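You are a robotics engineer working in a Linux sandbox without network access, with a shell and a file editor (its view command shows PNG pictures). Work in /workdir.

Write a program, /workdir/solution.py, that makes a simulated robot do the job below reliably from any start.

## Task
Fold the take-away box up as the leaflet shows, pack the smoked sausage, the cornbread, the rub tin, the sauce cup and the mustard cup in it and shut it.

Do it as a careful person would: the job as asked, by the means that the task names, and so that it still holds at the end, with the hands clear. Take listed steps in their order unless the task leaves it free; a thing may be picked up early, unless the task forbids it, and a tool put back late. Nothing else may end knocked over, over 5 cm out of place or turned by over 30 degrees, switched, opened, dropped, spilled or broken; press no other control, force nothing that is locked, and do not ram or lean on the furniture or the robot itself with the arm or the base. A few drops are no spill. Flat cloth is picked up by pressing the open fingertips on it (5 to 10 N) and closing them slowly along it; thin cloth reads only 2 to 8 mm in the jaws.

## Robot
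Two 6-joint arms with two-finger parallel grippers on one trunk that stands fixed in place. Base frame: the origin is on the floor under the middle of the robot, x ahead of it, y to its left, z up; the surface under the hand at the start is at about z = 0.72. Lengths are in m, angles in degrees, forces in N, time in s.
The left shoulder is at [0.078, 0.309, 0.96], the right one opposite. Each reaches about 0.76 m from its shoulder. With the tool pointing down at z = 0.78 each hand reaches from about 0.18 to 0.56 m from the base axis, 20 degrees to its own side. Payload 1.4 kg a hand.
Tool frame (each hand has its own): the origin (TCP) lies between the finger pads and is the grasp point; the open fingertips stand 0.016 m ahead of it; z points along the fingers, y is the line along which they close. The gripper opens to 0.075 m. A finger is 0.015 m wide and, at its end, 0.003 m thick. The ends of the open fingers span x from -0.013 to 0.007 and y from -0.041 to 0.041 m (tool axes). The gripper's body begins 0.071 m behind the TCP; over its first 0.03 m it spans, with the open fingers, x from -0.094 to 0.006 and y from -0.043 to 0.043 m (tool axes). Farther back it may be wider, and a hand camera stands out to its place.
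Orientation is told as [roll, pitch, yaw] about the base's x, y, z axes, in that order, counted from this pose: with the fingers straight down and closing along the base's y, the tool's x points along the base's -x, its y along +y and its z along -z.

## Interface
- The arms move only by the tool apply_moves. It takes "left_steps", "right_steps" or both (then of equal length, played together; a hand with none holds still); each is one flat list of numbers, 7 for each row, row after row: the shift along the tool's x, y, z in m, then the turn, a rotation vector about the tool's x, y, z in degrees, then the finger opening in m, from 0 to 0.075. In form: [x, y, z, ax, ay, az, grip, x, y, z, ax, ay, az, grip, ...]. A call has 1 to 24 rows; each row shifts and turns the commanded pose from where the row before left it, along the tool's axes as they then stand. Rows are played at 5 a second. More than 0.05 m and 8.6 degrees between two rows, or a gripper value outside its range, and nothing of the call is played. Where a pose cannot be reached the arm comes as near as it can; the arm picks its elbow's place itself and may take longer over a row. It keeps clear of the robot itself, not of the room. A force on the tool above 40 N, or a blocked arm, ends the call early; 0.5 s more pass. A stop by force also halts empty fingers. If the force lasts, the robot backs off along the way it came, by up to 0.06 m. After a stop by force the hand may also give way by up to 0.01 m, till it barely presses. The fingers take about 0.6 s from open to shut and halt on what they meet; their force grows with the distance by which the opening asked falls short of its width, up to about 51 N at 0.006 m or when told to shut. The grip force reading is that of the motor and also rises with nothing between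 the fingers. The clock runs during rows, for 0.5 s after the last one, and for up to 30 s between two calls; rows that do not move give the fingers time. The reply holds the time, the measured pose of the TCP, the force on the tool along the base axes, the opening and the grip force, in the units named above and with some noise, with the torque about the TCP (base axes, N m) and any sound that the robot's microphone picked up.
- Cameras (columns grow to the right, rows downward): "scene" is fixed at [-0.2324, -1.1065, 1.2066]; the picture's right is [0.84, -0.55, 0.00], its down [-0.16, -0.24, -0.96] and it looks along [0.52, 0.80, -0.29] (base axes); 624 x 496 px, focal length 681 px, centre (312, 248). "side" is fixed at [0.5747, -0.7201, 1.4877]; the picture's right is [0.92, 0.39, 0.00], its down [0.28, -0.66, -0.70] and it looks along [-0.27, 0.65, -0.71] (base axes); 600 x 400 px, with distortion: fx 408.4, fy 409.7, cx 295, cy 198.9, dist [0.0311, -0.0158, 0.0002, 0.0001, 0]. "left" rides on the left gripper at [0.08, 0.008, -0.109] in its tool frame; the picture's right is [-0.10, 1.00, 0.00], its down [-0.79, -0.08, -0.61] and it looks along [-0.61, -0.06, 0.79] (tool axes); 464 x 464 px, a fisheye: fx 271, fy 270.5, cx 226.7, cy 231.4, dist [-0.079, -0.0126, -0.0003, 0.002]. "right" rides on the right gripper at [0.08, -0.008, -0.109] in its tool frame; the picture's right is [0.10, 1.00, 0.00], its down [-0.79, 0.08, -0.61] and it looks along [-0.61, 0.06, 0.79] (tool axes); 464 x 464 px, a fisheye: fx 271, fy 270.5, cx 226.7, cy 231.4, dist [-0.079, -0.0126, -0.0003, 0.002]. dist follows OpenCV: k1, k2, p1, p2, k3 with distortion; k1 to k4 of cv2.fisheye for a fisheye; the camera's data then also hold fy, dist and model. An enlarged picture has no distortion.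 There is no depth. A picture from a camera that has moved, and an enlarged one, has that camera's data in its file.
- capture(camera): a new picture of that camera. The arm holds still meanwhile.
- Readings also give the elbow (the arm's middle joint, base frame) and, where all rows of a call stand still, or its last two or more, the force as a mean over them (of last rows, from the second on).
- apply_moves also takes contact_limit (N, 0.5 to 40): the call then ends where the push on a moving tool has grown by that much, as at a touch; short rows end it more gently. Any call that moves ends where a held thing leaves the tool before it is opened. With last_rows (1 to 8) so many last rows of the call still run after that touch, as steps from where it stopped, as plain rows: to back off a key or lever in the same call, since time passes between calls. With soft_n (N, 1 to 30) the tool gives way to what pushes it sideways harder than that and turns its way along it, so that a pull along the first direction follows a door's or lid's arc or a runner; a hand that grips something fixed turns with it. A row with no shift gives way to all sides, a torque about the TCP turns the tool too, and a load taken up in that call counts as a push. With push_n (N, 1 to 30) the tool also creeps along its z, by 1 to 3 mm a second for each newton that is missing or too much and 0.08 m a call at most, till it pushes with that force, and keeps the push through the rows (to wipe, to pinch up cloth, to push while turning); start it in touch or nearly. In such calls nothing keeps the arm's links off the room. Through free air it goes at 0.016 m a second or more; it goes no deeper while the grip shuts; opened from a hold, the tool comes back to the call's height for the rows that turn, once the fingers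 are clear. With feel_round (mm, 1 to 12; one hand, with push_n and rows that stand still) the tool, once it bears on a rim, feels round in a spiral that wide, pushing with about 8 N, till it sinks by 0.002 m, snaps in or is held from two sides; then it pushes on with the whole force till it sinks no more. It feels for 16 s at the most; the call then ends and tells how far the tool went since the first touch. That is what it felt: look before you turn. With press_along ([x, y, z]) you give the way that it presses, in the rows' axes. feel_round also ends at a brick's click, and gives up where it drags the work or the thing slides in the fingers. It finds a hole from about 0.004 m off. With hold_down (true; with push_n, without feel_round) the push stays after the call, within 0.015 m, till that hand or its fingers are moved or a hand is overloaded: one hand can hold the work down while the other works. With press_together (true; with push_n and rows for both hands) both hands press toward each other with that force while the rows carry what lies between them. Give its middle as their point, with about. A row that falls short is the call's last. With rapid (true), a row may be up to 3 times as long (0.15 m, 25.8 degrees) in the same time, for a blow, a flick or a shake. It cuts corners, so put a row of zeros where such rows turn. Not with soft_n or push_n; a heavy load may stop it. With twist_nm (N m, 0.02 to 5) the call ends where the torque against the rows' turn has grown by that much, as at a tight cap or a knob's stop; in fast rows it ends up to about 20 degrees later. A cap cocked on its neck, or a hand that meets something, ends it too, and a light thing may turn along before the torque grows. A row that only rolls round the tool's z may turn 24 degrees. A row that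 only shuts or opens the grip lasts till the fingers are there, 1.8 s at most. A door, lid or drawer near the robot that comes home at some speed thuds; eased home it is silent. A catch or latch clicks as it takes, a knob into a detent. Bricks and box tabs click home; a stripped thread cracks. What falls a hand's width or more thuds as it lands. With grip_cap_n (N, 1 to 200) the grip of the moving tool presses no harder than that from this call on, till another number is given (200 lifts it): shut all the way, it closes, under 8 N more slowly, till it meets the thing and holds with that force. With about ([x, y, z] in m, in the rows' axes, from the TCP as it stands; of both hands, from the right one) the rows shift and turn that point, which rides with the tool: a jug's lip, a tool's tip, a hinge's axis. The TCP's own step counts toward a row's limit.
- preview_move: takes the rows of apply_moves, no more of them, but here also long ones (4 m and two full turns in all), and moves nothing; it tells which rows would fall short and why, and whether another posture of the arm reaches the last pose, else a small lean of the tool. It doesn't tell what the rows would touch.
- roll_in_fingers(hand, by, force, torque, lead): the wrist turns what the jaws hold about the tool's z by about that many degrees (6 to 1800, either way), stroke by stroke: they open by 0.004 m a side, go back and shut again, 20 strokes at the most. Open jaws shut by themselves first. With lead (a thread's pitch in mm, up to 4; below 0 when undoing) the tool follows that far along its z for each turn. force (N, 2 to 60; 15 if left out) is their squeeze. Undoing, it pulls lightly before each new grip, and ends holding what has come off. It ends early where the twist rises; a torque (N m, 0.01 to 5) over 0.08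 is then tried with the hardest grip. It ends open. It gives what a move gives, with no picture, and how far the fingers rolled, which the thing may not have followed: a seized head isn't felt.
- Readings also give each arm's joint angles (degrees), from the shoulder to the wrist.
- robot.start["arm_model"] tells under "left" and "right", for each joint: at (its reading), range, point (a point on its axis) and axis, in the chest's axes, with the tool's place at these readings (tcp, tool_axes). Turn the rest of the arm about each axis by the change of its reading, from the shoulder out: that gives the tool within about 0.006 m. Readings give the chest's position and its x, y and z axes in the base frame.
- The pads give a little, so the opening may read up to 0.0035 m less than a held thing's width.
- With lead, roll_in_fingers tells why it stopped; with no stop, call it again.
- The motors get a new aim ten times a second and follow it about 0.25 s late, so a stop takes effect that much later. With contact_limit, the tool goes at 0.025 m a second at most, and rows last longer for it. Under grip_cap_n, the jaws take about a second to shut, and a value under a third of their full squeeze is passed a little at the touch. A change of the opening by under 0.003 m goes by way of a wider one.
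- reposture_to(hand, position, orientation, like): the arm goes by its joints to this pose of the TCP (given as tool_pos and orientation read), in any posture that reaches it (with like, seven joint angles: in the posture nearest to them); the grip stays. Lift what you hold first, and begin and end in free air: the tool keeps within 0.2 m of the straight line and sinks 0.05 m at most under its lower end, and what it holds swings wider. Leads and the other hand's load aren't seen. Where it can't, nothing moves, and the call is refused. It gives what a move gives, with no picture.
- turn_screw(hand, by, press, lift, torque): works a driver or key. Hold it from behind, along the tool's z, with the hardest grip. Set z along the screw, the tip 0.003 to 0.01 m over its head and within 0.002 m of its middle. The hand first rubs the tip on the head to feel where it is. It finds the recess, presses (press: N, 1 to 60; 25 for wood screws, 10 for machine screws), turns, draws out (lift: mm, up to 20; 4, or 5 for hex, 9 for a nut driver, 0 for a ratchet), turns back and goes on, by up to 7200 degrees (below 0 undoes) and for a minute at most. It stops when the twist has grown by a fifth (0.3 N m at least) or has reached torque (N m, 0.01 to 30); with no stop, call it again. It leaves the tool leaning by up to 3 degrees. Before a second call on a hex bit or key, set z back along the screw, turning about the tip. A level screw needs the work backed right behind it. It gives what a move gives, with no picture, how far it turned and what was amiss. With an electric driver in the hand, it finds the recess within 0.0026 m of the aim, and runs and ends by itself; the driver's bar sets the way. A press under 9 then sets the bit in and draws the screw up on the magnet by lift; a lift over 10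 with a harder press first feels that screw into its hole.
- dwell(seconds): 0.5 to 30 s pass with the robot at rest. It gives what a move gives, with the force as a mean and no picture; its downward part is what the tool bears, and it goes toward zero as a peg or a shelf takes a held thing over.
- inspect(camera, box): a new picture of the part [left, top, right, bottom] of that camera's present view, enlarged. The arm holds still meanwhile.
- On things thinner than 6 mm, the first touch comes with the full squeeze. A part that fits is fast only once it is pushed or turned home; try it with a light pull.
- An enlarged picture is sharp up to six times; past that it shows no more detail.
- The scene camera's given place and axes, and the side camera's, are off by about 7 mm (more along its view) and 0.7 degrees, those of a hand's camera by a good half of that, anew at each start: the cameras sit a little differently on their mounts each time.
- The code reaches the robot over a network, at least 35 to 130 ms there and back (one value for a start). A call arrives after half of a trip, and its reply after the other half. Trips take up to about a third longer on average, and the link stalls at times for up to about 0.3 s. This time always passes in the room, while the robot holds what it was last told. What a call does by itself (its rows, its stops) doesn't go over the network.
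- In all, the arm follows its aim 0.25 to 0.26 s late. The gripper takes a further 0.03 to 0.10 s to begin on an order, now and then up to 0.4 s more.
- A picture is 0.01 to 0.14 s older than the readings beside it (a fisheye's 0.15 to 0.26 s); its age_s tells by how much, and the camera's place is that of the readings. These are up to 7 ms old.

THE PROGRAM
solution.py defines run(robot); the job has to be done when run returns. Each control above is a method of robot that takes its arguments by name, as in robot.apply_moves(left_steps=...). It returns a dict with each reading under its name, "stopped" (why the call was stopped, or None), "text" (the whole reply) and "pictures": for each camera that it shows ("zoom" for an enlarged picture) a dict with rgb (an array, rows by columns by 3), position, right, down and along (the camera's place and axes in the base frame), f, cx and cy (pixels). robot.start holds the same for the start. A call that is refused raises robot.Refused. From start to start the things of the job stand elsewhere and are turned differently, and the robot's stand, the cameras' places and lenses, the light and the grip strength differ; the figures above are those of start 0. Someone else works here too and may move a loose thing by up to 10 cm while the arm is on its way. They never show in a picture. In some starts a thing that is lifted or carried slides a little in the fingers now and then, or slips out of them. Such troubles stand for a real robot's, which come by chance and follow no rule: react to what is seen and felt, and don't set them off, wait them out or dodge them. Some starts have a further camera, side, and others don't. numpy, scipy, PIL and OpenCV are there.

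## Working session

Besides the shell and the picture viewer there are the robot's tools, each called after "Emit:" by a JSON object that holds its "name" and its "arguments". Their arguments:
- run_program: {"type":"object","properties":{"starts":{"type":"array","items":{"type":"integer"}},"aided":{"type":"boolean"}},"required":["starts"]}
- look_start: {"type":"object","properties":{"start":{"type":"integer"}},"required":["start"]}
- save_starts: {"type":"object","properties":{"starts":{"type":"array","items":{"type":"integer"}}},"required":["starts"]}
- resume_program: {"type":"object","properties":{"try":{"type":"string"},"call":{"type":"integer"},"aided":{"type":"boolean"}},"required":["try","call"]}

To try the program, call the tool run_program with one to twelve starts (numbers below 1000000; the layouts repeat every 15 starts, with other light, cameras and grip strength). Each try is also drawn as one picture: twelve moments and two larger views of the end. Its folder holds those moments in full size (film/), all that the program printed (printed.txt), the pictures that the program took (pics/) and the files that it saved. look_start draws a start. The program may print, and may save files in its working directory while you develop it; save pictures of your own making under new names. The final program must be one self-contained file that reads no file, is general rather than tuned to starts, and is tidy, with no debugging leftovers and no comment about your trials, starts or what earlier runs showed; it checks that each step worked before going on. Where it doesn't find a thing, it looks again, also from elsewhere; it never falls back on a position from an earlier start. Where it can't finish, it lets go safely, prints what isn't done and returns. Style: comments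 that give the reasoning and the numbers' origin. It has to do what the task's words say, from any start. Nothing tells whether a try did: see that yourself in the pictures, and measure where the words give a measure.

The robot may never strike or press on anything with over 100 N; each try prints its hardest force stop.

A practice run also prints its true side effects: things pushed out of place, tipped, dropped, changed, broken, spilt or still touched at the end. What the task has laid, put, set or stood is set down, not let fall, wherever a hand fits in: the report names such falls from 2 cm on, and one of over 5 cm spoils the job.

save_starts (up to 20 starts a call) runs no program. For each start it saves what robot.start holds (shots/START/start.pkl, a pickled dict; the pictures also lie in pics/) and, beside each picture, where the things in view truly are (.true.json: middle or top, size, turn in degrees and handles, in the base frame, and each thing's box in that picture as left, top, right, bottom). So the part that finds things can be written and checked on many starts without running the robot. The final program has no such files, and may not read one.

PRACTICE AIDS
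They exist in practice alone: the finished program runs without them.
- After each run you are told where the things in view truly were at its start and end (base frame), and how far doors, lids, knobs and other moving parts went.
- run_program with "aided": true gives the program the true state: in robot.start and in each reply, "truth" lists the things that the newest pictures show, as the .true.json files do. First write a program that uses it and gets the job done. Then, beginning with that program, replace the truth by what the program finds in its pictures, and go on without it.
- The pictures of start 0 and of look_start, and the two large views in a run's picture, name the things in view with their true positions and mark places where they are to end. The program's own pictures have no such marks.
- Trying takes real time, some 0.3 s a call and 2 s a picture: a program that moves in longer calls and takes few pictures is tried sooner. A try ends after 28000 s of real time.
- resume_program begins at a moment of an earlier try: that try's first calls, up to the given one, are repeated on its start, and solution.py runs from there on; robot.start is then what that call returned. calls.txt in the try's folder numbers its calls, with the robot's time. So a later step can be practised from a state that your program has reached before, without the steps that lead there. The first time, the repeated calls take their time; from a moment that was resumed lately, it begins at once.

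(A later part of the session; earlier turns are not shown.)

```bash
cd /workdir && cat src/job.py
```

```text
# ---------------------------------------------------------------- getting about and looking

ATTITUDES = attitudes()
LEAN = np.degrees(np.arccos(np.clip(-ATTITUDES[:, 2, 2], -1, 1)))
NEAR, FAR = (0.007, 0.004, 0.002), (0.02, 0.012, 0.007, 0.004, 0.002)


class Bench:
    """The two arms, and what is known of the box and the things round it."""

    def __init__(self, robot):
        self.rig = Rig(robot)
        self.sight = Sight(self.rig.arms)
        self.B = np.eye(4)
        self.angles = {name: 0.0 for name in PANELS if name != 'floor'}
        self.fixed, self.bare, self.rough = [], None, False

    def card(self, without=(), **angles):
        return slabs(self.B, {**self.angles, **angles}, without)

    def hinge(self, name, **angles):
        """Frame of a crease: origin on it, x along the parent panel outward, z the parent's inner normal, y along it."""
        parent, point, out, _ = PANELS[name]
        return self.B @ unfold({**self.angles, **angles})[parent] @ pose([*point, CARD / 2], turn(2, np.arctan2(out[1], out[0])))

    def inland(self, p):
        """How far inside the bare table these points lie."""
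        cells = np.clip(np.rint((p[..., :2] - GRID[0, 0, :2]) / CELL).astype(int), 0, np.array(self.bare.shape) - 1)
        return self.bare[cells[..., 0], cells[..., 1]]

    def home(self, arm):
        return ik(pose([0.3, -0.36 * arm.s, 0.95], DOWN), arm.s)[0]

    def travel(self, arm, goal, grip=None, margin=0.015):
        other = self.rig.other(arm)
        way = route(arm, goal, self.card() + self.fixed, balls(other.qd, other.s, other.grip), margin)
        if way is None:
            raise Trouble('no free way for the %s arm' % arm.side)
        for q in way:
            arm.swing(q, grip=grip)
        self.rig.run()

    def bring(self, *plans):
        """Takes the arms to the first poses of their plans; an arm without one makes way if it has to."""
        rig = self.rig
        rig.run()
        things = self.card() + self.fixed
        now = {arm: balls(arm.qd, arm.s, arm.grip) for arm in rig.arms}
        goal, grips = {plan.arm: plan.q[0] for plan in plans}, {plan.arm: plan.grip for plan in plans}
        for arm in rig.arms:
            if arm not in goal and arm_gap(now[arm], plans[0].C).min() < 0.05:
                goal[arm] = self.home(arm)
        for order in ([*goal], [*goal][::-1]):
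            where, ways = dict(now), []
            for arm in order:
                there = balls(goal[arm], arm.s, grips.get(arm, arm.grip))
                ways.append(route(arm, goal[arm], things, where[rig.other(arm)]) if arm_gap(there, where[rig.other(arm)]) > 0.01 else None)
                where[arm] = there
                if ways[-1] is None:
                    break
            else:
                for arm, way in zip(order, ways):
                    for q in way:
                        arm.swing(q, grip=grips.get(arm))
                    rig.run()
                return
        for arm in sorted(rig.arms, key=lambda arm: -arm.aim[2, 3]):
            self.travel(arm, self.home(arm))
        for plan in plans:
            self.travel(plan.arm, plan.q[0], plan.grip)

    def recover(self):
        """After a step that went wrong: both hands let go and rise, and their commands are set anew."""
        rig = self.rig
        for arm in rig.arms:
            arm.rows, arm.qd, arm.push = [], arm.q, np.zeros(3)
            arm.stay(3, grip=min(arm.width + 0.03, OPEN) if arm.width > 0.001 else 0)
            T = arm.T
            rises = [pose(h * UP + d * unit([0.06, -0.3 * arm.s, T[2, 3]] - T[:3, 3])) @ T for h in (max(0.85 - T[2, 3], 0.01), 0.05) for d in (0, 0.03, 0.07)]
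            arm.line(next((U for U in rises if ik(U, arm.s)[1] > 0.03), T), v=0.1)
        try:
            rig.run(grip_cap_n=200)
        except Trouble:
            pass
        for arm in rig.arms:
            rig.sync(arm, [pose(h * UP) @ arm.T for h in (0.005, 0.02, 0.04)] + [fk(self.home(arm), arm.s)])

    def shot(self, arm):
        self.rig.rest()
        picture = self.rig.call('capture', camera=arm.side)['pictures'][arm.side]
        return arm, arm.qs, picture

    def believe(self, x, P):
        self.sight.x, self.sight.P, self.B = x, P, box_pose(x[12:])
        for arm in self.rig.arms:
            off = x[self.sight.joints(arm)]
            arm.qd, arm.off = arm.qd + off - arm.off, off

    def known(self):
        """The panels whose place follows from the floor's: those still flat, and the locked front wall."""
        places = unfold(self.angles)
        return [name for name in PANELS if places[name][2, 2] > 0.9999 and abs(places[name][2, 3]) < 1e-3]

    def use(self, shot, least=18):
        """Refines the state with a picture, if the box shows in it about where it is expected."""
        fits = []
        for reaches in (NEAR, FAR, (0.04, 0.028) + FAR):
            fits.append(self.sight.weigh(*shot, self.angles, self.known(), reaches))
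            if fits[-1][0] >= least and fits[-1][1] > 0.8:
                break
        count, share, x, P = max(fits, key=lambda fit: fit[0] * (1.1 if fit is fits[0] else 1))
        self.looked(shot, count, share, x)
        if count >= least and share > 0.6:
            self.believe(x, P)
            return True
        return False

    def look(self, arm):
        self.sight.loosen(0.002, 0.6)
        shot = self.shot(arm)
        return shot if self.use(shot) else None

    def lookout(self, arm, inward, height=1.05):
        """A pose high over the table, turned that many degrees toward the other arm."""
        R = RZ(inward * arm.s)
        return pose(np.array([0.06, -0.3 * arm.s, height]) + 0.3 * R[:, 0], R @ RY(-12) @ DOWN)

    def survey(self):
        """Finds the cameras' mounts, the blank, the joints' offsets and what else stands on the table."""
        rig, sight = self.rig, self.sight
        shots = [(arm, arm.qs, rig.robot.start['pictures'][arm.side]) for arm in rig.arms]
        rig.sync(rig.left, [self.lookout(rig.left, a, h) for h in (1.05, 1.0) for a in (-28, -10, 10)])
        rig.sync(rig.right, [self.lookout(rig.right, a, h) for h in (1.05, 1.0) for a in (-28, -10, 10)])
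        for rounds in (((-28, 38), (38, -28)), ((0, 12), (-50, 55))):
            for turns in rounds:
                for arm, inward in zip(rig.arms, turns):
                    arm.swing(ik(self.lookout(arm, inward), arm.s)[0])
                shots += [self.shot(arm) for arm in rig.arms]
            for arm in rig.arms:
                mounts = [find_mount(picture, arm.s, arm.width) for by, _, picture in shots if by is arm]
                sight.mounts[arm.s] = max(mounts, key=lambda mount: mount[1])[0]
            guesses = [(shot, np.r_[sight.x[:12], place]) for shot in shots[2:] for place in spot_blank(View(shot[2], sight.camera(*shot[:2])))]
            fits = [sight.weigh(*shot, {}, list(PANELS), FAR, x) + (shot,) for shot, x in guesses]
            count, share, x, P, first = max(fits, key=lambda fit: fit[0] * fit[1] ** 2)
            if count > 70 and share > 0.75:
                break
        else:
            raise Trouble('the blank is not to be seen')
        self.believe(x, P)
        left = [shot for shot in shots[::-1] if shot is not first]
        for least in (70, 25):
            left = [shot for shot in left if not self.use(shot, least)]
        self.views = [View(picture, sight.camera(arm, qs)) for arm, qs, picture in shots]
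        self.fixed, self.bare = map_table(self.views)


# ---------------------------------------------------------------- folding

REACH = {'side': 0.053, 'inner': 0.0507, 'wing': 0.045, 'flap': 0.046}
NOTHING = (np.inf,)
PIN = 13
CREASE = 0.004


class Folder(Bench):
    def holds(self, arm, spots, card, widths=(OPEN,)):
        """Ways to pin the flat card with the fingertips."""
        R = (self.B[:3, :3] @ RZ(np.arange(0, 360, 15))[:, None] @ RY([0, 15, -15, 30, -30, 45, -45]) @ DOWN).reshape(-1, 3, 3)
        p = apply(self.B, [[[*spot, h] for h in (0.085, CARD)] for spot in spots])
        T = tip_at(p[:, None], R[None, :, None]).reshape(-1, 2, 4, 4)
        cost = np.tile(0.5 * (1 - R[:, 2, 2] ** 2), len(spots)) + np.repeat(short(self.inland(p[:, 1]), 0.04, 0.055), len(R))
        return [plan for width in widths for plan in
                options(arm, T, width, cost + 3 * (OPEN - width), [[], card], self.fixed, 700, self.B, [0 * UP, -PIN * UP])]

    def with_hold(self, plans, spots, card, widths=(OPEN,)):
        """The best of these plans for one arm together with a way for the other to pin the box, on one of the spots."""
        if not plans:
            return NOTHING
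        other = self.rig.other(plans[0].arm)
        if self.rough:
            # A hand pins well up to 0.5 m from its arm's column.
            return (alone(plans)[0] + short(0.58 - norm(apply(self.B, np.c_[spots, np.zeros(len(spots))]) - [0.06, -0.3 * other.s, TABLE]).min(), 0, 0.08),)
        return pair(plans, self.holds(other, spots, card, widths))

    def press(self, plan):
        self.look(plan.arm)
        T = self.B @ plan.T[1]
        plan.arm.line(pose(0.01 * UP) @ T).line(T, v=0.04).stay(2, push=-3 * UP, at=TIP).stay(3, push=-PIN * UP)

    def check_pinned(self, arm):
        if apply(arm.T, TIP)[2] > TABLE + 0.012 or arm.force[2] < 0.4 * -arm.push[2]:
            raise Trouble('the %s hand does not pin the card' % arm.side)

    def lift(self, plan):
        plan.arm.stay(2, push=np.zeros(3)).line(self.B @ plan.T[0])
        self.rig.run()

    def plan_pinch(self, name, roll=36):
        H, r = self.hinge(name), REACH[name.rstrip('+-')]
        # The inner fingertip's place and the jaws' opening: over the panel, down, rolled, and at the end of the fold.
        inside, widths = r + 0.007 - OPEN, np.array([OPEN, OPEN, 0.05, 0.015])
        ways, costs = [], []
        for along in (0, -0.03, 0.03):
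            bare = short(self.inland(apply(H, [inside + OPEN, along, 0])), 0.002, 0.012)
            spots = apply(H, [[inside, along, 0.07], [inside, along, 0], [inside, along, 0], [inside if name == 'inner' else -r, along, 0]])
            for lean in (0, -12, 12, -24, 24, -36, 36):
                for side in (1, -1):
                    R = H[:3, :3] @ RY([0, 0, -roll, -roll]) @ RX(lean) @ RZ(90 * side) @ DOWN
                    ways.append(tip_at(spots, R, TIP + np.outer(widths, [0, side / 2, 0])))
                    costs.append((lean / 30) ** 2 + abs(along) * 5 + bare)
        ways = np.array(ways)
        pushes = np.outer([0, 22, 20, 16], -UP)
        card = self.card([name, 'top', 'front'], **{side: min(self.angles[side], 88) for side in ('side+', 'side-')})
        return alone([p for arm in self.rig.arms for p in options(arm, ways, widths, np.array(costs), [card] * 4, self.fixed, 8, self.B, pushes)])

    def pinch_up(self, name, plan, roll=30):
        """Lifts a flat panel with one hand: one fingertip pins the card inside the crease, the other squeezes
        the panel's cut edge and takes it along as the hand rolls."""
        arm, side = plan.arm, 1 - 2 * (plan.index % 2)
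        H, T, inner = self.hinge(name), self.B @ plan.T[1], TIP + [0, side * OPEN / 2, 0]
        # A leaning fingertip lands on its corner, and the outer one has 3 mm farther to go than the inner.
        T = pose((0.0065 * abs(T[2, 0]) + 0.0015) * UP) @ T
        self.approach(arm, tip_at(apply(T, inner), rv(rad(2.3) * H[:3, 1]) @ T[:3, :3], inner))
        width = OPEN - 0.011
        pin = np.array([0, side * width / 2, 0])
        arm.stay(3, push=-5 * UP, at=TIP + 0.3 * pin).stay(1, grip=width)
        self.rig.run(grip_cap_n=8)
        self.note('closed', arm)
        # From here on the aim is where the hand has got to, so that only the planned push bears on the card.
        spot, R = apply(arm.T, TIP + pin), arm.T[:3, :3]
        rolls = np.r_[0, 1.5, 3, 4.5, np.arange(6, roll + 1, 3)]
        poses = tip_at(spot, rv(-np.outer(rad(rolls), H[:3, 1])) @ R, TIP + pin)
        pushes = [arm.most(ik(U, arm.s)[0], -26 * UP, TIP + pin) for U in poses]
        arm.line(poses[0], n=3, push=pushes[0], at=TIP + 0.75 * pin).stay(1, grip=REACH[name.rstrip('+-')] - 0.006)
        # The pin slides on the card at about 0.65 of its push, and the edge slides off the pad under 11 N or so.
        self.rig.run(grip_cap_n=float(np.clip(0.56 * norm(pushes[0]), 11, 14)))
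        self.note('shut P%.0f-%.0f lean%.0f' % (norm(pushes[0]), norm(pushes[-1]), np.degrees(np.arcsin(T[2, 0]))), arm)
        for a, U, push in zip(rolls[1:], poses[1:], pushes[1:]):
            arm.line(U, n=1, push=push, at=TIP + min(0.75 + a / 12, 1) * pin)
        self.rig.run()
        self.note('rolled', arm)
        if arm.squeeze > 3:
            self.rig.call('dwell', seconds=3)
        arm.grip = OPEN
        arm.stay(2, push=0 * UP).shift(0.015 * UP + 0.008 * H[:3, 0])
        self.rig.run(grip_cap_n=200)
        arm.line(self.B @ plan.T[0])
        self.measure(arm, name)

    def crimp(self, name, plan, end, roll=36):
        """Folds a panel whose edge is off the table farther, with one hand: the inner fingertip pins the card, the outer
        finger carries the edge up as the hand rolls, and once the edge can slide on it the jaws close over the panel."""
        arm, side, r, first = plan.arm, 1 - 2 * (plan.index % 2), REACH[name.rstrip('+-')], self.angles[name]
        H = self.hinge(name)
        level = inv(H) @ self.B @ plan.T[1]
        along = apply(level, TIP)[1]
        placed = min(OPEN - 0.007 - r * np.cos(rad(first)), r + 0.004)
        d = placed - 0.005
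        inner = lambda w: TIP + [0, side * w / 2, 0]
        height = lambda rho: CARD / 2 + 0.003 * np.sin(rad(max(rho, 0)))

        def width(bend, rho):
            """The opening at which the outer finger bears on the panel: with its face on the edge, later its tip on the face."""
            a, z, rho = rad(bend - rho), height(rho), rad(rho)
            if a < np.pi / 2:
                return r * np.cos(a) + CARD / 2 * np.sin(a) + d * np.cos(rho) - z * np.sin(rho)
            return (CARD / 2 + d * np.sin(a + rho) + z * np.cos(a + rho)) / np.sin(a)

        def at(w, rho, h=0.0, d=d):
            return H @ tip_at(np.array([-d, along, height(rho) + h]), RY(-rho) @ level[:3, :3], inner(w))

        rhos = np.r_[-1, 1, np.linspace(4, roll, 8)]
        bends = rhos + np.degrees(np.arcsin(np.minimum(np.sin(rad(first)) + (d * np.sin(rad(rhos)) - 0.002) / r, np.sin(rad(max(first, 65))))))
        widths = [width(*pair) for pair in zip(bends, rhos)]
        arm.line(at(OPEN, -1, max(r * np.sin(rad(first)), 0.012) + 0.008, placed), grip=OPEN).line(at(OPEN, -1, 0.012, placed))
        if first < 30:
            self.rig.settle(arm)
        arm.line(at(OPEN, -1, 0, placed), v=0.05, push=-2 * UP, at=inner(OPEN))
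        # The jaws close on the edge before the pin presses, for its friction would hold them open.
        arm.grip = widths[0] - 0.002
        arm.line(at(arm.grip, -1, 0, placed), n=3).line(at(widths[0], -1), n=3, push=-15 * UP - 2 * H[:3, 0], at=inner(widths[0]))
< truncated lines 284-329 >
        """The push that bends a side wall to the angle a from the one it has kept. At first it points inward more than up,
        so that the edge doesn't slide off the finger; from 90 degrees on it is square to the wall."""
        need = CREASE * (a - max(kept, 0.5 * (a - 12))) / (REACH['side'] - 0.013 * (a > 90))
        up = rad(min(90 - a, np.interp(a, [20, 60, 90], [35, 25, 0])))
        return self.hinge(name)[:3, :3] @ [-np.cos(up), 0, np.sin(up)] * (1.5 + need / max(np.sin(rad(a) + up), 0.7))

    def plan_side(self, name, end=160):
        H, angles = self.hinge(name), np.linspace(max(self.angles[name], 12), end, 6)
        local = H[:3, :3].T @ ATTITUDES
        # The flank that meets the edge mustn't overhang it: the fingers' backs slope by 14 degrees, their webs by 45.
        overhang = np.degrees(np.arctan2(local[:, 0, 2], -local[:, 2, 2])) + 14 * np.abs(local[:, 0, 1]) + 45 * np.maximum(local[:, 0, 0], 0)
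        use = (overhang < 20) & (np.arange(len(overhang)) % (1 + 2 * self.rough) == 0)
        R, cost = ATTITUDES[use], (LEAN[use] / 40) ** 2 + np.maximum(overhang[use] + 5, 0) / 25
        card = [self.card(**{name: a}) for a in angles[[0, 0, *range(6)]]]
        spots = apply(inv(self.B) @ H, [(-d, y, 0) for d in (0.1, 0.14) for y in (-0.045, 0, 0.045)])[:, :2]
        pushes = [0 * UP] * 2 + [1.15 * self.side_push(name, a, 0) for a in angles]
        best = NOTHING
        for arm in self.rig.arms:
            strokes = []
            for along in (0, 0.035, -0.035):
                T = self.sweep(H, R, REACH['side'], angles, along)
                ready = pose(0.01 * H[:3, 0]) @ T[:, :1]
                T = np.concatenate([pose(0.075 * UP) @ ready, ready, T], 1)
                strokes += options(arm, T, 0.0, cost + abs(along) * 8, card, self.fixed, 2 if self.rough else 20, self.B, pushes)
            if strokes and min(p.cost for p in strokes) < best[0]:
                best = min(best, self.with_hold(strokes, spots, card[-1] + card[0]), key=lambda b: b[0])
        return best

    def fold_side(self, name, stroke, hold, end=160):
        """Pushes a side wall, whose edge is off the table, far round its crease and holds it there while the crease sets."""
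        arm = stroke.arm
        self.bring(hold, stroke)
        self.press(hold)
        self.measure(arm, name)
        H, first, kept = self.hinge(name), self.angles[name], 0.61 * (end - 8)
        R, along = (self.B @ stroke.T[2])[:3, :3], apply(inv(H) @ self.B @ stroke.T[2], TIP)[1]
        at = lambda angles: self.sweep(H, R[None], REACH['side'], angles, along)[0]
        self.approach(arm, pose(0.01 * H[:3, 0]) @ at([first])[0])
        self.rig.run()
        self.note('ready', arm, hold.arm)
        self.check_pinned(hold.arm)
        pinned = apply(hold.arm.T, TIP)

        def push_to(angles, share=1.0):
            """Plays a part of the stroke, the pinning hand pushing against it, and tells the angle that the tip then stands for."""
            for a, T in zip(angles, at(angles)):
                push = share * self.side_push(name, a, first)
                arm.line(T, n=1, push=arm.most(arm.qd, push, TIP))
                hold.arm.stay(1, push=-PIN * UP - 0.5 * push * [1, 1, 0])
            self.rig.run()
            slid = (apply(hold.arm.T, TIP) - pinned) * [1, 1, 0]
            A = np.arange(20, 181.0)
            tips, tip = apply(inv(H) @ at(A), TIP), apply(inv(H), apply(arm.T, TIP) - slid)
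            felt = np.interp(np.arctan2(tip[2], tip[0]) % (2 * np.pi), np.arctan2(tips[:, 2], tips[:, 0]) % (2 * np.pi), A)
            self.note('aim %d felt %.0f r %.0f slid %.0f' % (angles[-1], felt, norm(tip[::2]) * 1e3, norm(slid) * 1e3), arm)
            if norm(slid) > 0.015 or not 0.02 < norm(tip[::2]) < 0.066:
                raise Trouble('the %s does not follow the finger' % name)
            return felt

        arm.line(at([first])[0], n=2, push=-2.5 * H[:3, 0], at=TIP)
        hold.arm.stay(2)
        aim, felt = end, push_to(np.linspace(first, end, 3 + int((end - first) / 11))[1:])
        # Past 137 degrees the wall's ears meet the flat end walls, and give way only by and by.
        for _ in range(4):
            aim = min(aim + np.clip(end - felt - 3, -4, 10), 185)
            felt = push_to([aim] * 8)
        A = np.linspace(aim, kept - 12, 6)[1:]
        for a, T in zip(A, at(A)):
            arm.line(T, n=1, push=self.side_push(name, a, kept) * np.clip((a - kept) / 60, 0, 0.6))
        hold.arm.stay(3, push=-PIN * UP)
        arm.shift(0.06 * UP + 0.01 * H[:3, 0])
        self.rig.run()
        self.lift(hold)
        self.angles[name] = kept
        self.measure(arm, name)
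        self.measure(hold.arm, name)

    def wall_grips(self, name, y=0.0):
        """Tool poses that grip a standing side wall from above, 18 mm deep, leaning along it."""
        H = self.hinge(name) @ pose([0, 0, 0], RY(-self.angles[name]))
        R = (H[:3, :3] @ RZ([0, 15, -15, 30, -30, 45, -45])[:, None] @ RY(-90) @ RZ([90, -90])).reshape(-1, 3, 3)
        return tip_at(apply(H, [0.033, 0, 0]) + y * self.B[:3, 1], R)

    def plan_drag(self, goal):
        """A standing wall is a handle; a flat blank is slid with two fingertips."""
        D, ways, plans = goal @ inv(self.B), [], []
        for name in ('side+', 'side-'):
            if self.angles[name] > 60:
                ways.append((self.wall_grips(name), 0.04, [name], 0 * UP))
        if not ways:
            R = (RZ(np.arange(0, 360, 15))[:, None] @ RY([0, 15, -15, 30, -30]) @ DOWN).reshape(-1, 3, 3)
            spots = [p for p in apply(self.B, [(x, y, CARD) for x in (0, 0.05, -0.05) for y in (0, 0.08, 0.2)]) if self.inland(np.array([p, apply(D, p)])).min() > 0.045]
            ways = [(tip_at(p, R), OPEN, list(PANELS), -PIN * UP) for p in spots]
        for T, width, held, push in ways:
            T = np.stack([pose(0.07 * UP) @ T, T, D @ T, pose(0.07 * UP) @ D @ T], 1)
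            plans += [p for arm in self.rig.arms for p in options(arm, T, width, 1 - T[:, 0, 2, 2] ** 2, [[], self.card(held), [], []],
                                                                   self.fixed, 8, self.B, [0 * UP, push, push, 0 * UP])]
        return alone(plans)

    def drag(self, goal, plan):
        """Takes the box to the pose goal on the table."""
        arm = plan.arm
        self.bring(plan)
        if plan.grip == OPEN:
            self.press(plan)
            self.rig.run()
            before, end = arm.T, goal @ plan.T[1]
            # The card slides on the wood at about 0.45 of the push.
            arm.stay(2, push=PIN * (0.45 * unit(end[:3, 3] - before[:3, 3]) - UP)).line(end, v=0.06, w=12).stay(3, push=-PIN * UP)
            self.rig.run()
        else:
            self.look(arm)
            arm.line(self.B @ plan.T[1], v=0.1)
            self.rig.settle(arm)
            before = arm.T
            arm.stay(1, grip=0.0).line(pose(0.002 * UP) @ goal @ plan.T[1], v=0.08, w=15)
            self.rig.settle(arm)
        self.note('slid', arm)
        B = arm.T @ inv(before) @ self.B
        self.believe(np.r_[self.sight.x[:12], B[:2, 3], np.arctan2(B[1, 0], B[0, 0])], self.sight.P)
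        arm.stay(2, grip=plan.grip, push=0 * UP).shift(0.07 * UP)
        self.sight.loosen(0.01, 3)
        self.look(arm)

    def ear_grip(self, name, lean, flip):
        """The ear's crease, and the tool's pose on the ear in that frame."""
        side = PANELS[name][0]
        H = self.hinge(name, **{side: np.clip(self.angles[side] + 2, 70, 87)})
        up = np.sign(H[2, 1])
        return H, tip_at(np.array([0.036, 0.006 * up, 0]), RZ(lean) @ RX(90 * up) @ RZ(flip))

    def plan_ear(self, name):
        """The wrist hasn't the travel for every twist, so an ear that stands back may be straightened first."""
        leans, flips = np.tile([0, 12, -12, 24, -24], 2), np.repeat([0, 180], 5)
        H, G = self.ear_grip(name, leans, flips)
        first, card = self.angles[name], [self.card([name])] * 7
        spots = [(0, -np.sign(PANELS[name][2][1]) * d) for d in (0.0, 0.03, 0.06, 0.12, 0.17)]
        first = max(first, 10) if self.rough else first
        twists = {arm: [] for arm in self.rig.arms}
        # How far the jaws are ahead of the ear as they close, where the twist ends, and what that choice costs.
        for lead, end, toll in ((20, 143, 0), (35, 143, 0.5), (35, 126, 1), (20, 75, 1.5))[:3 + (first < 0)]:
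            T = H @ pose([0, 0, 0], RY(-np.linspace(first + lead, end, 6))) @ G[:, None]
            T = np.concatenate([pose(0.05 * UP) @ T[:, :1], T], 1)
            for arm in self.rig.arms:
                for twist in options(arm, T, np.r_[0.04, 0.04, [0.003] * 5], toll + (leans / 40) ** 2, card, self.fixed, frame=self.B):
                    twist.choice = leans[twist.index], flips[twist.index], lead, end
                    twists[arm].append(twist)
        return min((self.with_hold(plans, spots, card[0]) for plans in twists.values()), key=lambda b: b[0])

    def fold_ear(self, name, twist, hold):
        """Grips an ear from above and twists it round its crease; a push would tip the side wall in instead."""
        arm, (*choice, lead, end) = twist.arm, twist.choice
        self.bring(hold, twist)
        self.press(hold)
        self.measure(arm, name)
        (H, G), first = self.ear_grip(name, *choice), self.angles[name]
        at = lambda a: H @ pose([0, 0, 0], RY(-a)) @ G
        arm.line(tip_at(apply(at(first + 5), TIP), at(first + lead)[:3, :3]), v=0.1)
        self.rig.settle(arm)
        self.note('ready', arm, hold.arm)
        arm.line(at(first + lead), n=3, grip=0.0).stay(1)
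        for a in np.linspace(first + lead, end, int((end - first) / 8))[1:]:
            arm.line(at(a), n=1)
        self.rig.run()
        self.note('twisted', arm)
        if end > 120:
            self.rig.call('dwell', seconds=4)
        kept = 0.58 * end if end > 120 else 0.25 * end
        for a in np.linspace(end, kept, 9)[1:]:
            arm.line(at(a), n=1)
        arm.stay(1, grip=0.025).shift(0.05 * UP)
        self.rig.run()
        self.lift(hold)
        self.angles[name] = kept
        self.measure(arm, name)

    def curl(self, R, slant):
        """The stroke that rolls the front wall over: for each orientation R the tool's poses, and the openings, pushes and
        angles. Till near the end the hand slants back by so many degrees, which leaves room for the other one."""
        chain = ('front', 'top', 'inner')
        first = [self.angles[n] for n in chain]
        # Angles of the three creases; the tip's distance from the inner crease (mm); the push (N) and its slope below level.
        knots = np.array([[*first, 38, 2.5, -10], [*np.maximum(first, [18, 27, 22]), 38, 4, -5], [45, 42, 22, 33, 3.2, 12], [80, 44, 22, 28, 4, 25],
                          [90, 60, 24, 26, 6, 60], [90, 85, 28, 26, 7, 95], [90, 90, 48, 32, 7, 125], [90, 90, 68, 42, 7, 135]])
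        states = np.array([np.interp(np.arange(0, len(knots) - 0.9, 1 / 3), np.arange(len(knots)), k) for k in knots.T]).T
        ahead, T, widths, forces = self.B[:3, 1], [], [], []
        for i, (*bends, r, force, slope) in enumerate(states):
            back = rv(rad(slant) * np.interp(sum(bends), [200, 250], [1, 0]) * self.B[:3, 0])
            lead = self.sweep(self.hinge('inner', **dict(zip(chain, bends))), back @ R, REACH['inner'], [bends[2]],
                              overlap=REACH['inner'] - r / 1000, thick=0.0015)[:, 0]
            tip, across = apply(inv(self.B), apply(lead[0], TIP)), back @ ahead
            widths.append(min((tip[1] + np.interp(sum(bends), [210, 245], [0.122, 0.105])) / (across @ ahead), OPEN) if sum(bends) > 170 else np.interp(sum(bends), [65, 170], [0, 0.068]))
            T.append(pose(-across * (widths[-1] / 2 + 0.0015)) @ lead)
            forces.append(force * (ahead * np.cos(rad(slope)) - UP * np.sin(rad(slope))))
        return np.stack(T, 1), np.array(widths), forces, states

    def plan_front(self):
        leans = np.array([0, 12, -12, 24, -24, 36, -36])
        R = np.concatenate([self.B[:3, :3] @ RY(leans) @ RZ(flip) @ DOWN for flip in (0, 180)])
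        card, best = [self.card(('front', 'top', 'inner'))] * 10, NOTHING
        for arm in self.rig.arms:
            strokes = []
            for slant in (14, 28):
                T, widths, forces, _ = self.curl(R, slant)
                ready = pose(-0.008 * self.B[:3, 1]) @ T[:, :1]
                ways = np.concatenate([pose(0.07 * UP) @ ready, ready, T[:, ::3]], 1)
                for stroke in options(arm, ways, np.r_[0, 0, widths[::3]], np.tile((leans / 40) ** 2, 2) + slant / 60, card, self.fixed,
                                      40, self.B, [0 * UP] * 2 + forces[::3]):
                    stroke.choice = self.B[:3, :3].T @ R[stroke.index], slant
                    strokes.append(stroke)
            spots = [(x, y) for x in (0, 0.03, -0.03) for y in (0.035, 0.06)]
            best = min(best, self.with_hold(strokes, spots, card[0], (OPEN, 0.03)), key=lambda b: b[0])
        return best

    def roll_front(self, stroke, hold):
        """One stroke of one fingertip curls the front wall up and the inner wall over; the other finger then backs the
        front wall while the jaws squeeze the inner wall home."""
        arm = stroke.arm
        self.bring(hold, stroke)
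        self.press(hold)
        self.measure(arm, 'inner')
        (T,), widths, forces, states = self.curl((self.B[:3, :3] @ stroke.choice[0])[None], stroke.choice[1])
        ahead = self.B[:3, 1]
        ready = pose(-0.008 * ahead) @ T[0]
        self.approach(arm, ready)
        self.rig.run()
        self.note('ready', arm, hold.arm)
        arm.line(T[0], n=2, push=2.5 * ahead)
        for i in range(1, len(T)):
            arm.line(T[i], n=1, grip=widths[i], push=forces[i])
            if i % 3 == 0:
                self.rig.run(); self.note('%s %s' % (states[i].round(), (self.B[:3, :3].T @ arm.push).round(1)), arm)
        tips = apply(inv(self.B), apply(T[-1], TIP))
        at = lambda roll, z=0.011: tip_at(apply(self.B, [tips[0], -0.0855, z]), rv(rad(roll) * self.B[:3, 0]) @ T[-1][:3, :3])
        arm.line(at(0), n=4, grip=0.004, push=0 * UP)
        self.rig.run(grip_cap_n=20); self.note('closing', arm); snap(self, (0, -.07, .04), .09)
        for cap, roll, push in ((20, 4, 0), (20, 0, 0), (20, 0, 10), (8, 0, 14), (40, 5, 0), (40, -4, 0), (40, 5, 0), (15, 0, 20)):
            arm.line(at(roll), n=3, push=-push * UP).stay(2)
            self.rig.run(grip_cap_n=cap); click = self.rig.robot.heard[:]; self.note('cap %d roll %d push %d' % (cap, roll, push), arm)
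            if click: break
        snap(self, (0, -.07, .04), .09)
        self.rig.call('dwell', seconds=2); self.note('held', arm)
        arm.stay(3, push=np.zeros(3)).stay(1, grip=0.035).shift(0.07 * UP)
        self.rig.run(grip_cap_n=200)
        self.lift(hold)
        self.measure(arm, 'inner')
```

```bash
cd /workdir && cat src/arm.py src/box.py src/plan.py
```

```text
# ---------------------------------------------------------------- driving the arms

JOINTS = [0, 1, 3, 4, 5, 6]
PLAY = rad([0.42, 1.2, 0.9, 0.85, 0.9, 0.95])
SLACK = rad([0.22, 0.11, 0.0, 0.09, 0.19, 0.2])
BIAS = rad([0.0, -0.2, -0.1, 0.0, 0.0, 0.0])
STIFF = np.array([67, 67, 60, 11, 14, 8.5])
TIP = np.array([0.0, 0.0, 0.016])
OPEN = 0.075
UP = np.array([0.0, 0.0, 1.0])


class Trouble(Exception):
    """A step didn't work out."""


class Arm:
    """Plans in the joints' true angles and queues rows; Rig.run plays them."""

    def __init__(self, start, side):
        self.side, self.s = side, 1 if side == 'right' else -1
        self.off = np.zeros(6)
        self.qc = rad(start[side + '_joint angles'])[JOINTS]
        self.read(start)
        self.qd, self.dir = self.q.copy(), np.zeros(6)
        self.grip, self.push, self.at = OPEN, np.zeros(3), TIP
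        self.rows = []

    def read(self, reply):
        if self.side + '_joint angles' not in reply:
            return
        self.qr = rad(reply[self.side + '_joint angles'])[JOINTS]
        self.qs = self.qr - SLACK * np.clip((self.qc - self.qr) / rad(0.4), -1, 1)
        self.width = reply[self.side + '_gripper_width']
        self.squeeze = reply[self.side + '_gripper_force']
        self.force = np.array(reply[self.side + '_ft_force'])

    @property
    def q(self): return self.qs + self.off

    @property
    def T(self): return fk(self.q, self.s)

    @property
    def aim(self): return fk(self.qd, self.s)

    def bend(self, q, push, at):
        """How far the soft joints must be driven past q to press with that force at the tool's point `at`."""
        return jacobian(q, self.s).T @ np.r_[push, np.cross(fk(q, self.s)[:3, :3] @ at, push)] / STIFF

    def most(self, q, push, at):
        """As much of a push as the arm can give: it counts as blocked with a joint 10 degrees short of its command,
        or the tool 0.11 m."""
        bend = self.bend(q, push, at)
        return push / max(1, np.abs(bend).max() / rad(8.5), norm(fk(q + bend, self.s)[:3, 3] - fk(q, self.s)[:3, 3]) / 0.095)

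    def follow(self, path, grip=None, push=None, at=None):
        """Queues joint angles row by row; opening and push glide to their new values on the way."""
        n = len(path)
        grips = np.linspace(self.grip, self.grip if grip is None else grip, n + 1)[1:]
        pushes = np.linspace(self.push, self.push if push is None else push, n + 1)[1:]
        self.at = self.at if at is None else at
        for q, self.grip, self.push in zip(path, grips, pushes):
            self.dir = np.clip(self.dir + (q - self.qd) / rad(0.15), -1, 1)
            self.qd = q
            self.rows.append((q - self.off + BIAS + (PLAY + SLACK) * self.dir + self.bend(q, self.push, self.at), self.grip))
        return self

    def line(self, T, v=0.15, w=38, n=None, **more):
        A = self.aim
        n = n or int(5 * max(norm(T[:3, 3] - A[:3, 3]) / v, norm(logm(A[:3, :3].T @ T[:3, :3])) / rad(w))) + 1
        path, room = ik(between(A, T, np.arange(1, n + 1) / n), self.s)
        if room.min() < -0.03:
            raise Trouble('the %s arm cannot reach %s' % (self.side, T[:3, 3].round(3)))
        return self.follow(path, **more)

    def shift(self, d, **more):
        return self.line(pose(d) @ self.aim, **more)

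    def stay(self, n=1, **more):
        return self.follow([self.qd] * n, **more)

    def swing(self, q, **more):
        F = fk(np.linspace(self.qd, q, 13), self.s)
        turns = norm(logm(np.swapaxes(F[:-1, :3, :3], 1, 2) @ F[1:, :3, :3]))
        n = int(12 * max(norm(np.diff(F[:, :3, 3], axis=0)).max() / 0.044, turns.max() / rad(7.6))) + 1
        return self.follow(np.linspace(self.qd, q, n + 1)[1:], at=TIP, **more)


class Rig:
    def __init__(self, robot):
        self.robot, self.t, self.moved = robot, 0.0, 0.0
        self.arms = self.left, self.right = Arm(robot.start, 'left'), Arm(robot.start, 'right')

    def other(self, arm):
        return self.left if arm is self.right else self.right

    def call(self, name, **arguments):
        reply = getattr(self.robot, name)(**arguments)
        self.t = reply.get('t', self.t)
        if name in ('apply_moves', 'reposture_to'):
            self.moved = self.t
        for arm in self.arms:
            arm.read(reply)
        return reply

    def sync(self, arm, poses):
        """Rows are steps from the last command, so the command is first set to a known pose: the first that is granted."""
        for T in poses:
            q = ik(T, arm.s)[0]
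            try:
                self.call('reposture_to', hand=arm.side, position=T[:3, 3].tolist(), like=np.insert(np.degrees(q), 2, 0).tolist(),
                          orientation=Rot.from_matrix(T[:3, :3] @ DOWN).as_euler('xyz', degrees=True).tolist())
            except self.robot.Refused:
                log('refused', arm.side, T[:3, 3])
                continue
            arm.qc, arm.qd, arm.dir, arm.push, arm.rows = q, q + arm.off, np.zeros(6), np.zeros(3), []
            return
        raise Trouble('the %s arm finds no way to a first pose' % arm.side)

    def run(self, **options):
        """Plays the queued rows of both arms together."""
        queues = {arm: arm.rows for arm in self.arms if arm.rows}
        steps = {arm: [] for arm in queues}
        for arm in queues:
            arm.rows = []
        for i in range(max(map(len, queues.values()), default=0)):
            legs = {}
            for arm, rows in queues.items():
                q, grip = rows[min(i, len(rows) - 1)]
                last = steps[arm][-1][1] if steps[arm] else arm.qc
                q = np.clip(q, LIMITS[0] + 0.005, LIMITS[1] - 0.005)
                legs[arm] = fk(last, arm.s), fk(q, arm.s), q, grip
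            # A row may go 0.05 m and 8.6 degrees (0.150 rad) at the most.
            k = 1 + int(max(max(norm(A[:3, 3] - B[:3, 3]) / 0.049, norm(logm(A[:3, :3].T @ B[:3, :3])) / 0.148)
                            for A, B, _, _ in legs.values()))
            for arm, (A, B, q, grip) in legs.items():
                P = between(A, B, np.linspace(0, 1, k + 1))
                for j, D in enumerate(inv(P[:-1]) @ P[1:]):
                    row = np.r_[D[:3, 3], np.degrees(logm(D[:3, :3])), np.clip(grip, 0, OPEN)]
                    steps[arm].append((row, q if j == k - 1 else ik(P[j + 1], arm.s)[0]))
        for i in range(0, max(map(len, steps.values()), default=0), 24):
            for arm, rows in steps.items():
                arm.qc = rows[i:i + 24][-1][1]
            reply = self.call('apply_moves', **options, **{arm.side + '_steps': np.concatenate([r for r, _ in rows[i:i + 24]]).tolist()
                                                           for arm, rows in steps.items()})
            if reply['stopped']:
                log('STOP', reply['stopped'], [(a.side, np.degrees(a.qc - a.qr).round(1), norm(fk(a.qc, a.s)[:3, 3] - fk(a.qr, a.s)[:3, 3])) for a in steps])
                for arm in self.arms:
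                    arm.qc, arm.qd, arm.push = arm.qr, arm.q, np.zeros(3)
            elif 'out of reach' in reply['text']:
                # The call ended with the row that fell short, so the command is that row's, or nearly.
                row = int(re.search(r'row (\d+)', reply['text'].split('out of reach')[1])[1])
                for arm, rows in steps.items():
                    arm.qc, arm.qd = rows[min(i + row, len(rows)) - 1][1], arm.q
            if reply['stopped'] or 'out of reach' in reply['text']:
                raise Trouble('a move fell short: %s' % (reply['stopped'] or [l for l in reply['text'].split('\n') if 'reach' in l][0]))

    def rest(self):
        """The soft joints creep on for about half a second after a call, and a fisheye picture is a quarter second old."""
        self.run()
        if self.t < self.moved + 0.75:
            self.call('dwell', seconds=0.8)

    def settle(self, *arms, tol=0.0012, tries=2):
        """Nudges each joint that friction has left short of its aim."""
        for arm in arms:
            arm.stay(2)
        self.run()
        for _ in range(tries):
            for arm in arms:
                if norm(arm.aim[:3, 3] - arm.T[:3, 3]) > tol:
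                    way = np.sign(arm.qd - arm.q) * (np.abs(arm.qd - arm.q) > rad(0.08))
                    lead = np.maximum((arm.qc + arm.off - arm.q - BIAS) * way, 0.85 * PLAY + SLACK)
                    arm.rows += [(np.where(way, arm.qd - arm.off + BIAS + way * lead, arm.qc), arm.grip)] * 2
                    arm.dir = np.where(way, way, arm.dir)
            self.run()


# ---------------------------------------------------------------- the box

# Box frame: origin on the table under the floor's middle, y toward the lid, x across. Panels are given as they
# lie in the flat blank: parent, a point on the crease, the way the panel extends from it, and its outline.
CARD = 0.003
PANELS = {'floor': (None, None, None, [(-.1015, -.089), (.1015, -.089), (.1015, .089), (-.1015, .089)])}
for name, parent, y0, y1, w0, w1 in (('front', 'floor', -.089, -.142, .102, .102), ('top', 'front', -.142, -.149, .0985, .0985),
                                     ('inner', 'top', -.149, -.1997, .0985, .096), ('back', 'floor', .089, .142, .102, .102),
                                     ('lid', 'back', .142, .310, .097, .097), ('flap', 'lid', .310, .356, .095, .082)):
    PANELS[name] = (parent, (0, y0), (0, np.sign(y0)), [(-w0, y0), (w0, y0), (w1, y1), (-w1, y1)])
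for x, tag in ((1, '+'), (-1, '-')):
    PANELS['side' + tag] = ('floor', (.1015 * x, 0), (x, 0), np.multiply([(.1015, -.0857), (.1545, -.0857), (.1545, .0857), (.1015, .0857)], (x, 1)))
    for y, end in ((-1, 'front ear'), (1, 'back ear')):
        PANELS[end + tag] = ('side' + tag, (.129 * x, .0857 * y), (0, y),
                             np.multiply([(.105, .0857), (.153, .0857), (.153, .126), (.141, .1455), (.105, .1455)], (x, y)))
    PANELS['wing' + tag] = ('lid', (.097 * x, .242), (x, 0), np.multiply(
        [(.097, .149), (.108, .152), (.122, .164), (.134, .18), (.142, .198), (.142, .286), (.097, .304)], (x, 1)))


def unfold(angles):
    """For each panel, the transform from its place in the flat blank to its place at these crease angles (degrees)."""
    T = {'floor': np.eye(4)}
    for name, (parent, point, out, _) in PANELS.items():
        if parent:
            p = np.array([*point, CARD / 2])
            R = rv(rad(angles.get(name, 0)) * np.array([out[1], -out[0], 0.0]))
            T[name] = T[parent] @ pose(p - R @ p, R)
    return T


def slabs(B, angles, without=()):
    """The panels as (pose, half size) of cuboids in the base frame."""
    out = []
    for name, T in unfold(angles).items():
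        if name not in without:
            low, high = np.min(PANELS[name][3], 0), np.max(PANELS[name][3], 0)
            out.append((B @ T @ pose([*(low + high) / 2, CARD / 2]), np.array([*(high - low) / 2, CARD / 2])))
    return out


# ---------------------------------------------------------------- choosing postures

# The arm as balls: link (see frames), centre, radius, and which finger the ball rides on.
BALLS = np.array(
    [[4, x, f * y, z, r, f] for x, y, z, r in ((0, .002, .011, .005), (-.002, .003, .001, .007), (0, .005, -.01, .007), (-.014, .005, -.011, .007),
                                              (0, .006, -.023, .008), (-.025, .006, -.023, .008),
                                              (-.003, .01, -.04, .011), (-.045, .01, -.04, .011), (-.007, .013, -.055, .014),
                                              (-.045, .013, -.057, .014), (-.082, .013, -.056, .014)) for f in (1, -1)]
    + [[4, x, y, -.081, .018, 0] for x in (-.08, -.044, -.008) for y in (-.043, 0, .043)]
    + [[4, .088, 0, -.115, .018, 0], [4, .055, 0, -.11, .009, 0], [4, .025, 0, -.11, .01, 0],
       [3, 0, 0, .045, .032, 0], [3, 0, 0, 0, .03, 0], [2, -.035, 0, .068, .03, 0], [2, -.068, 0, .068, .034, 0], [2, 0, 0, 0, .046, 0],
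       [1, 0, 0, .19, .031, 0], [1, 0, 0, .13, .034, 0], [1, -.012, 0, .07, .042, 0], [1, 0, 0, 0, .052, 0]])
RADII = BALLS[:, 4]
FINGERTIPS = 4
TABLE = 0.72
TRUNK = (pose([0, 0, 0.835]), np.array([0.162, 0.45, 0.035]))


def balls(q, s, width):
    F = np.stack(frames(q, s), -3)[..., BALLS[:, 0].astype(int), :, :]
    return apply(F, BALLS[:, 1:4] + np.multiply.outer(np.multiply.outer(width, BALLS[:, 5]), [0, 0.5, 0]))


def clearance(X, cuboids):
    """Each point's distance from the nearest of the cuboids."""
    best = np.full(X.shape[:-1], 1.0)
    for T, half in cuboids:
        d = np.abs((X - T[:3, 3]) @ T[:3, :3]) - half
        best = np.minimum(best, norm(np.maximum(d, 0)) + np.minimum(d.max(-1), 0))
    return best


def gaps(C, cuboids):
    return clearance(C, cuboids) - RADII


def body_gap(C):
    column = norm(np.stack([C[..., 0] - 0.06, np.abs(C[..., 1]) - 0.3, np.maximum(C[..., 2] - 0.99, 0)], -1)) - 0.07 - RADII
    return np.minimum(gaps(C, [TRUNK]), column)[..., :-4].min(-1)


def arm_gap(C, D):
    C, D = np.float32(C), np.float32(D)
    d2 = (C * C).sum(-1)[..., :, None] + (D * D).sum(-1)[..., None, :] - 2 * C @ np.swapaxes(D, -1, -2)
    return (np.sqrt(np.maximum(d2, 0)) - np.float32(RADII[:, None] + RADII)).min((-1, -2))


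def short(gap, least, ample):
    """Cost of a clearance: nothing when ample, 1 at the least that will do, steeply more below."""
    u = np.maximum((ample - gap) / (ample - least), 0)
    return u * u + 20 * np.maximum(u - 1, 0)


def attitudes(leans=(0, 12, 24, 36, 48), step=15):
    """Tool orientations: every spin about the fingers, leaning by these angles from straight down toward every side."""
    tilts = [rv(rad(lean) * np.array([np.cos(a), np.sin(a), 0])) for lean in leans
             for a in np.linspace(0, 2 * np.pi, min(16, 1 + int(lean * 0.6)), endpoint=False)]
    return (np.array(tilts)[:, None] @ RZ(np.arange(0, 360, step)) @ DOWN).reshape(-1, 3, 3)


def tip_at(p, R, at=TIP):
    return pose(p - mul(R, at), R)


class Plan:
    """One arm's way through some poses T (box frame), with the arm's balls C at each, and its cost."""

    def __init__(self, arm, T, q, C, cost, index, grip):
        self.arm, self.T, self.q, self.C, self.cost, self.index, self.grip = arm, T, q, C, cost, index, grip


def options(arm, T, width, cost=0.0, card=(), fixed=(), keep=40, frame=np.eye(4), pushes=None):
    """The best of the candidate ways T (way, step, 4, 4) for this arm. card holds the box's slabs at each step; the
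    fingertips may touch those, and the table. fixed are things to keep well clear of."""
    q, room = ik(T, arm.s)
    room = room.min(1)
    index = np.flatnonzero((room > rad(2.5)) & (np.abs(np.diff(q, axis=1)).max((1, 2), initial=0) < 1.2))
    q = q[index]
    C = balls(q, arm.s, width)
    cost = np.broadcast_to(cost, len(T))[index] + short(room[index], rad(3), rad(14)) + short(body_gap(C).min(1), 0.018, 0.04)
    cost += short((C[..., 2] - RADII - TABLE)[..., FINGERTIPS:].min((1, 2)), 0.003, 0.01)
    cost += short(gaps(C, fixed).min((1, 2)), 0.008, 0.03)
    if len(card):
        near = np.min([gaps(C[:, i], cuboids) for i, cuboids in enumerate(card)], 0)
        cost += short(near[:, FINGERTIPS:FINGERTIPS + 4].min(1), -0.003, 0.004) + short(near[:, FINGERTIPS + 4:FINGERTIPS + 12].min(1), 0.002, 0.012)
        cost += short(near[:, FINGERTIPS + 12:].min(1), 0.008, 0.025)
    plans = [Plan(arm, inv(frame) @ T[index[i]], q[i], C[i], cost[i], index[i], np.ravel(width)[0]) for i in np.argsort(cost)[:keep]]
    for plan in plans if pushes is not None else ():
        # Under a push the commanded arm lies beyond the real one. The robot keeps that one clear of itself too, and
        # calls the arm blocked when a joint is 10 degrees short of its command, or the tool 0.11 m.
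        forces = np.broadcast_to(pushes, T.shape[:2] + (3,))[plan.index]
        bends = np.array([arm.bend(q, force, TIP) for q, force in zip(plan.q, forces)])
        driven = balls(plan.q + bends, arm.s, width)
        plan.C = np.r_[plan.C, driven]
        plan.cost += short(body_gap(driven).min(), 0.012, 0.03) + short(10 - np.degrees(np.abs(bends).max()), 0.7, 2.5)
        plan.cost += short(0.11 - norm(driven[:, 0] - plan.C[:len(driven), 0]).max(), 0.005, 0.025)
    return plans


def effort(plan):
    """A slight cost for getting there, so that an arm doesn't swing round for nothing."""
    return 0.12 * np.abs(plan.q[0] - plan.arm.qd).max()


def alone(plans):
    return min(((plan.cost + effort(plan), plan) for plan in plans), key=lambda best: best[0], default=(np.inf,))


def pair(first, second):
    """The cost, and the plan of the first list and the one of the second, whose arm stands still, that go best together."""
    best = (np.inf,)
    if first and second:
        D = np.array([b.C[-3::2] for b in second])
        costs = np.array([b.cost + effort(b) for b in second])
        for a in sorted(first, key=lambda plan: plan.cost):
            hope = np.flatnonzero(a.cost + effort(a) + costs < best[0])
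            # The last pose is mostly the nearest, so it sorts out most pairs at little cost.
            for C, keep in ((a.C[-1:], 10), (a.C, 1)):
                total = a.cost + effort(a) + costs[hope] + short(arm_gap(C[:, None, None], D[hope]).min((0, 2)), 0.02, 0.05)
                hope = hope[np.argsort(total)[:keep]]
            if len(hope) and total.min() < best[0]:
                best = (total.min(), a, second[hope[0]])
    return best


def route(arm, goal, cuboids, others, margin=0.015):
    """Joint angles to swing through to the goal, clear of the cuboids, the table and the other arm's balls; else None."""
    start = arm.qd

    def slack(q):
        C = balls(q, arm.s, arm.grip)
        return np.minimum.reduce([gaps(C, cuboids).min(-1) - margin, (C[..., 2] - RADII).min(-1) - TABLE - 0.02,
                                  body_gap(C) - 0.025, arm_gap(C, others) - 0.025])

    need = min(0, slack(np.array([start, goal])).min() - 0.002)
    t = np.linspace(0, 1, 22)[:, None]
    if slack(start + t * (goal - start)).min() >= need:
        return [goal]
    rng = np.random.default_rng(0)
    for spread in (0.15, 0.3, 0.55):
        via = start + rng.uniform(0.1, 0.9, (150, 1)) * (goal - start) + rng.normal(size=(150, 6)) * spread * [1, 0.7, 0.7, 1, 1, 1.5]
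        via = np.clip(via, LIMITS[0] + 0.1, LIMITS[1] - 0.1)
        via = via[(slack(via) > 0) & (ik(fk(via, arm.s), arm.s)[1] > 0.05) & (np.abs(via[:, 4] - np.pi / 2) < 1.2)]
        for v in sorted(via, key=lambda v: norm(v - start) + norm(v - goal))[:50]:
            if slack(np.r_[start + t * (v - start), v + t * (goal - v)]).min() >= need:
                return [v, goal]
```

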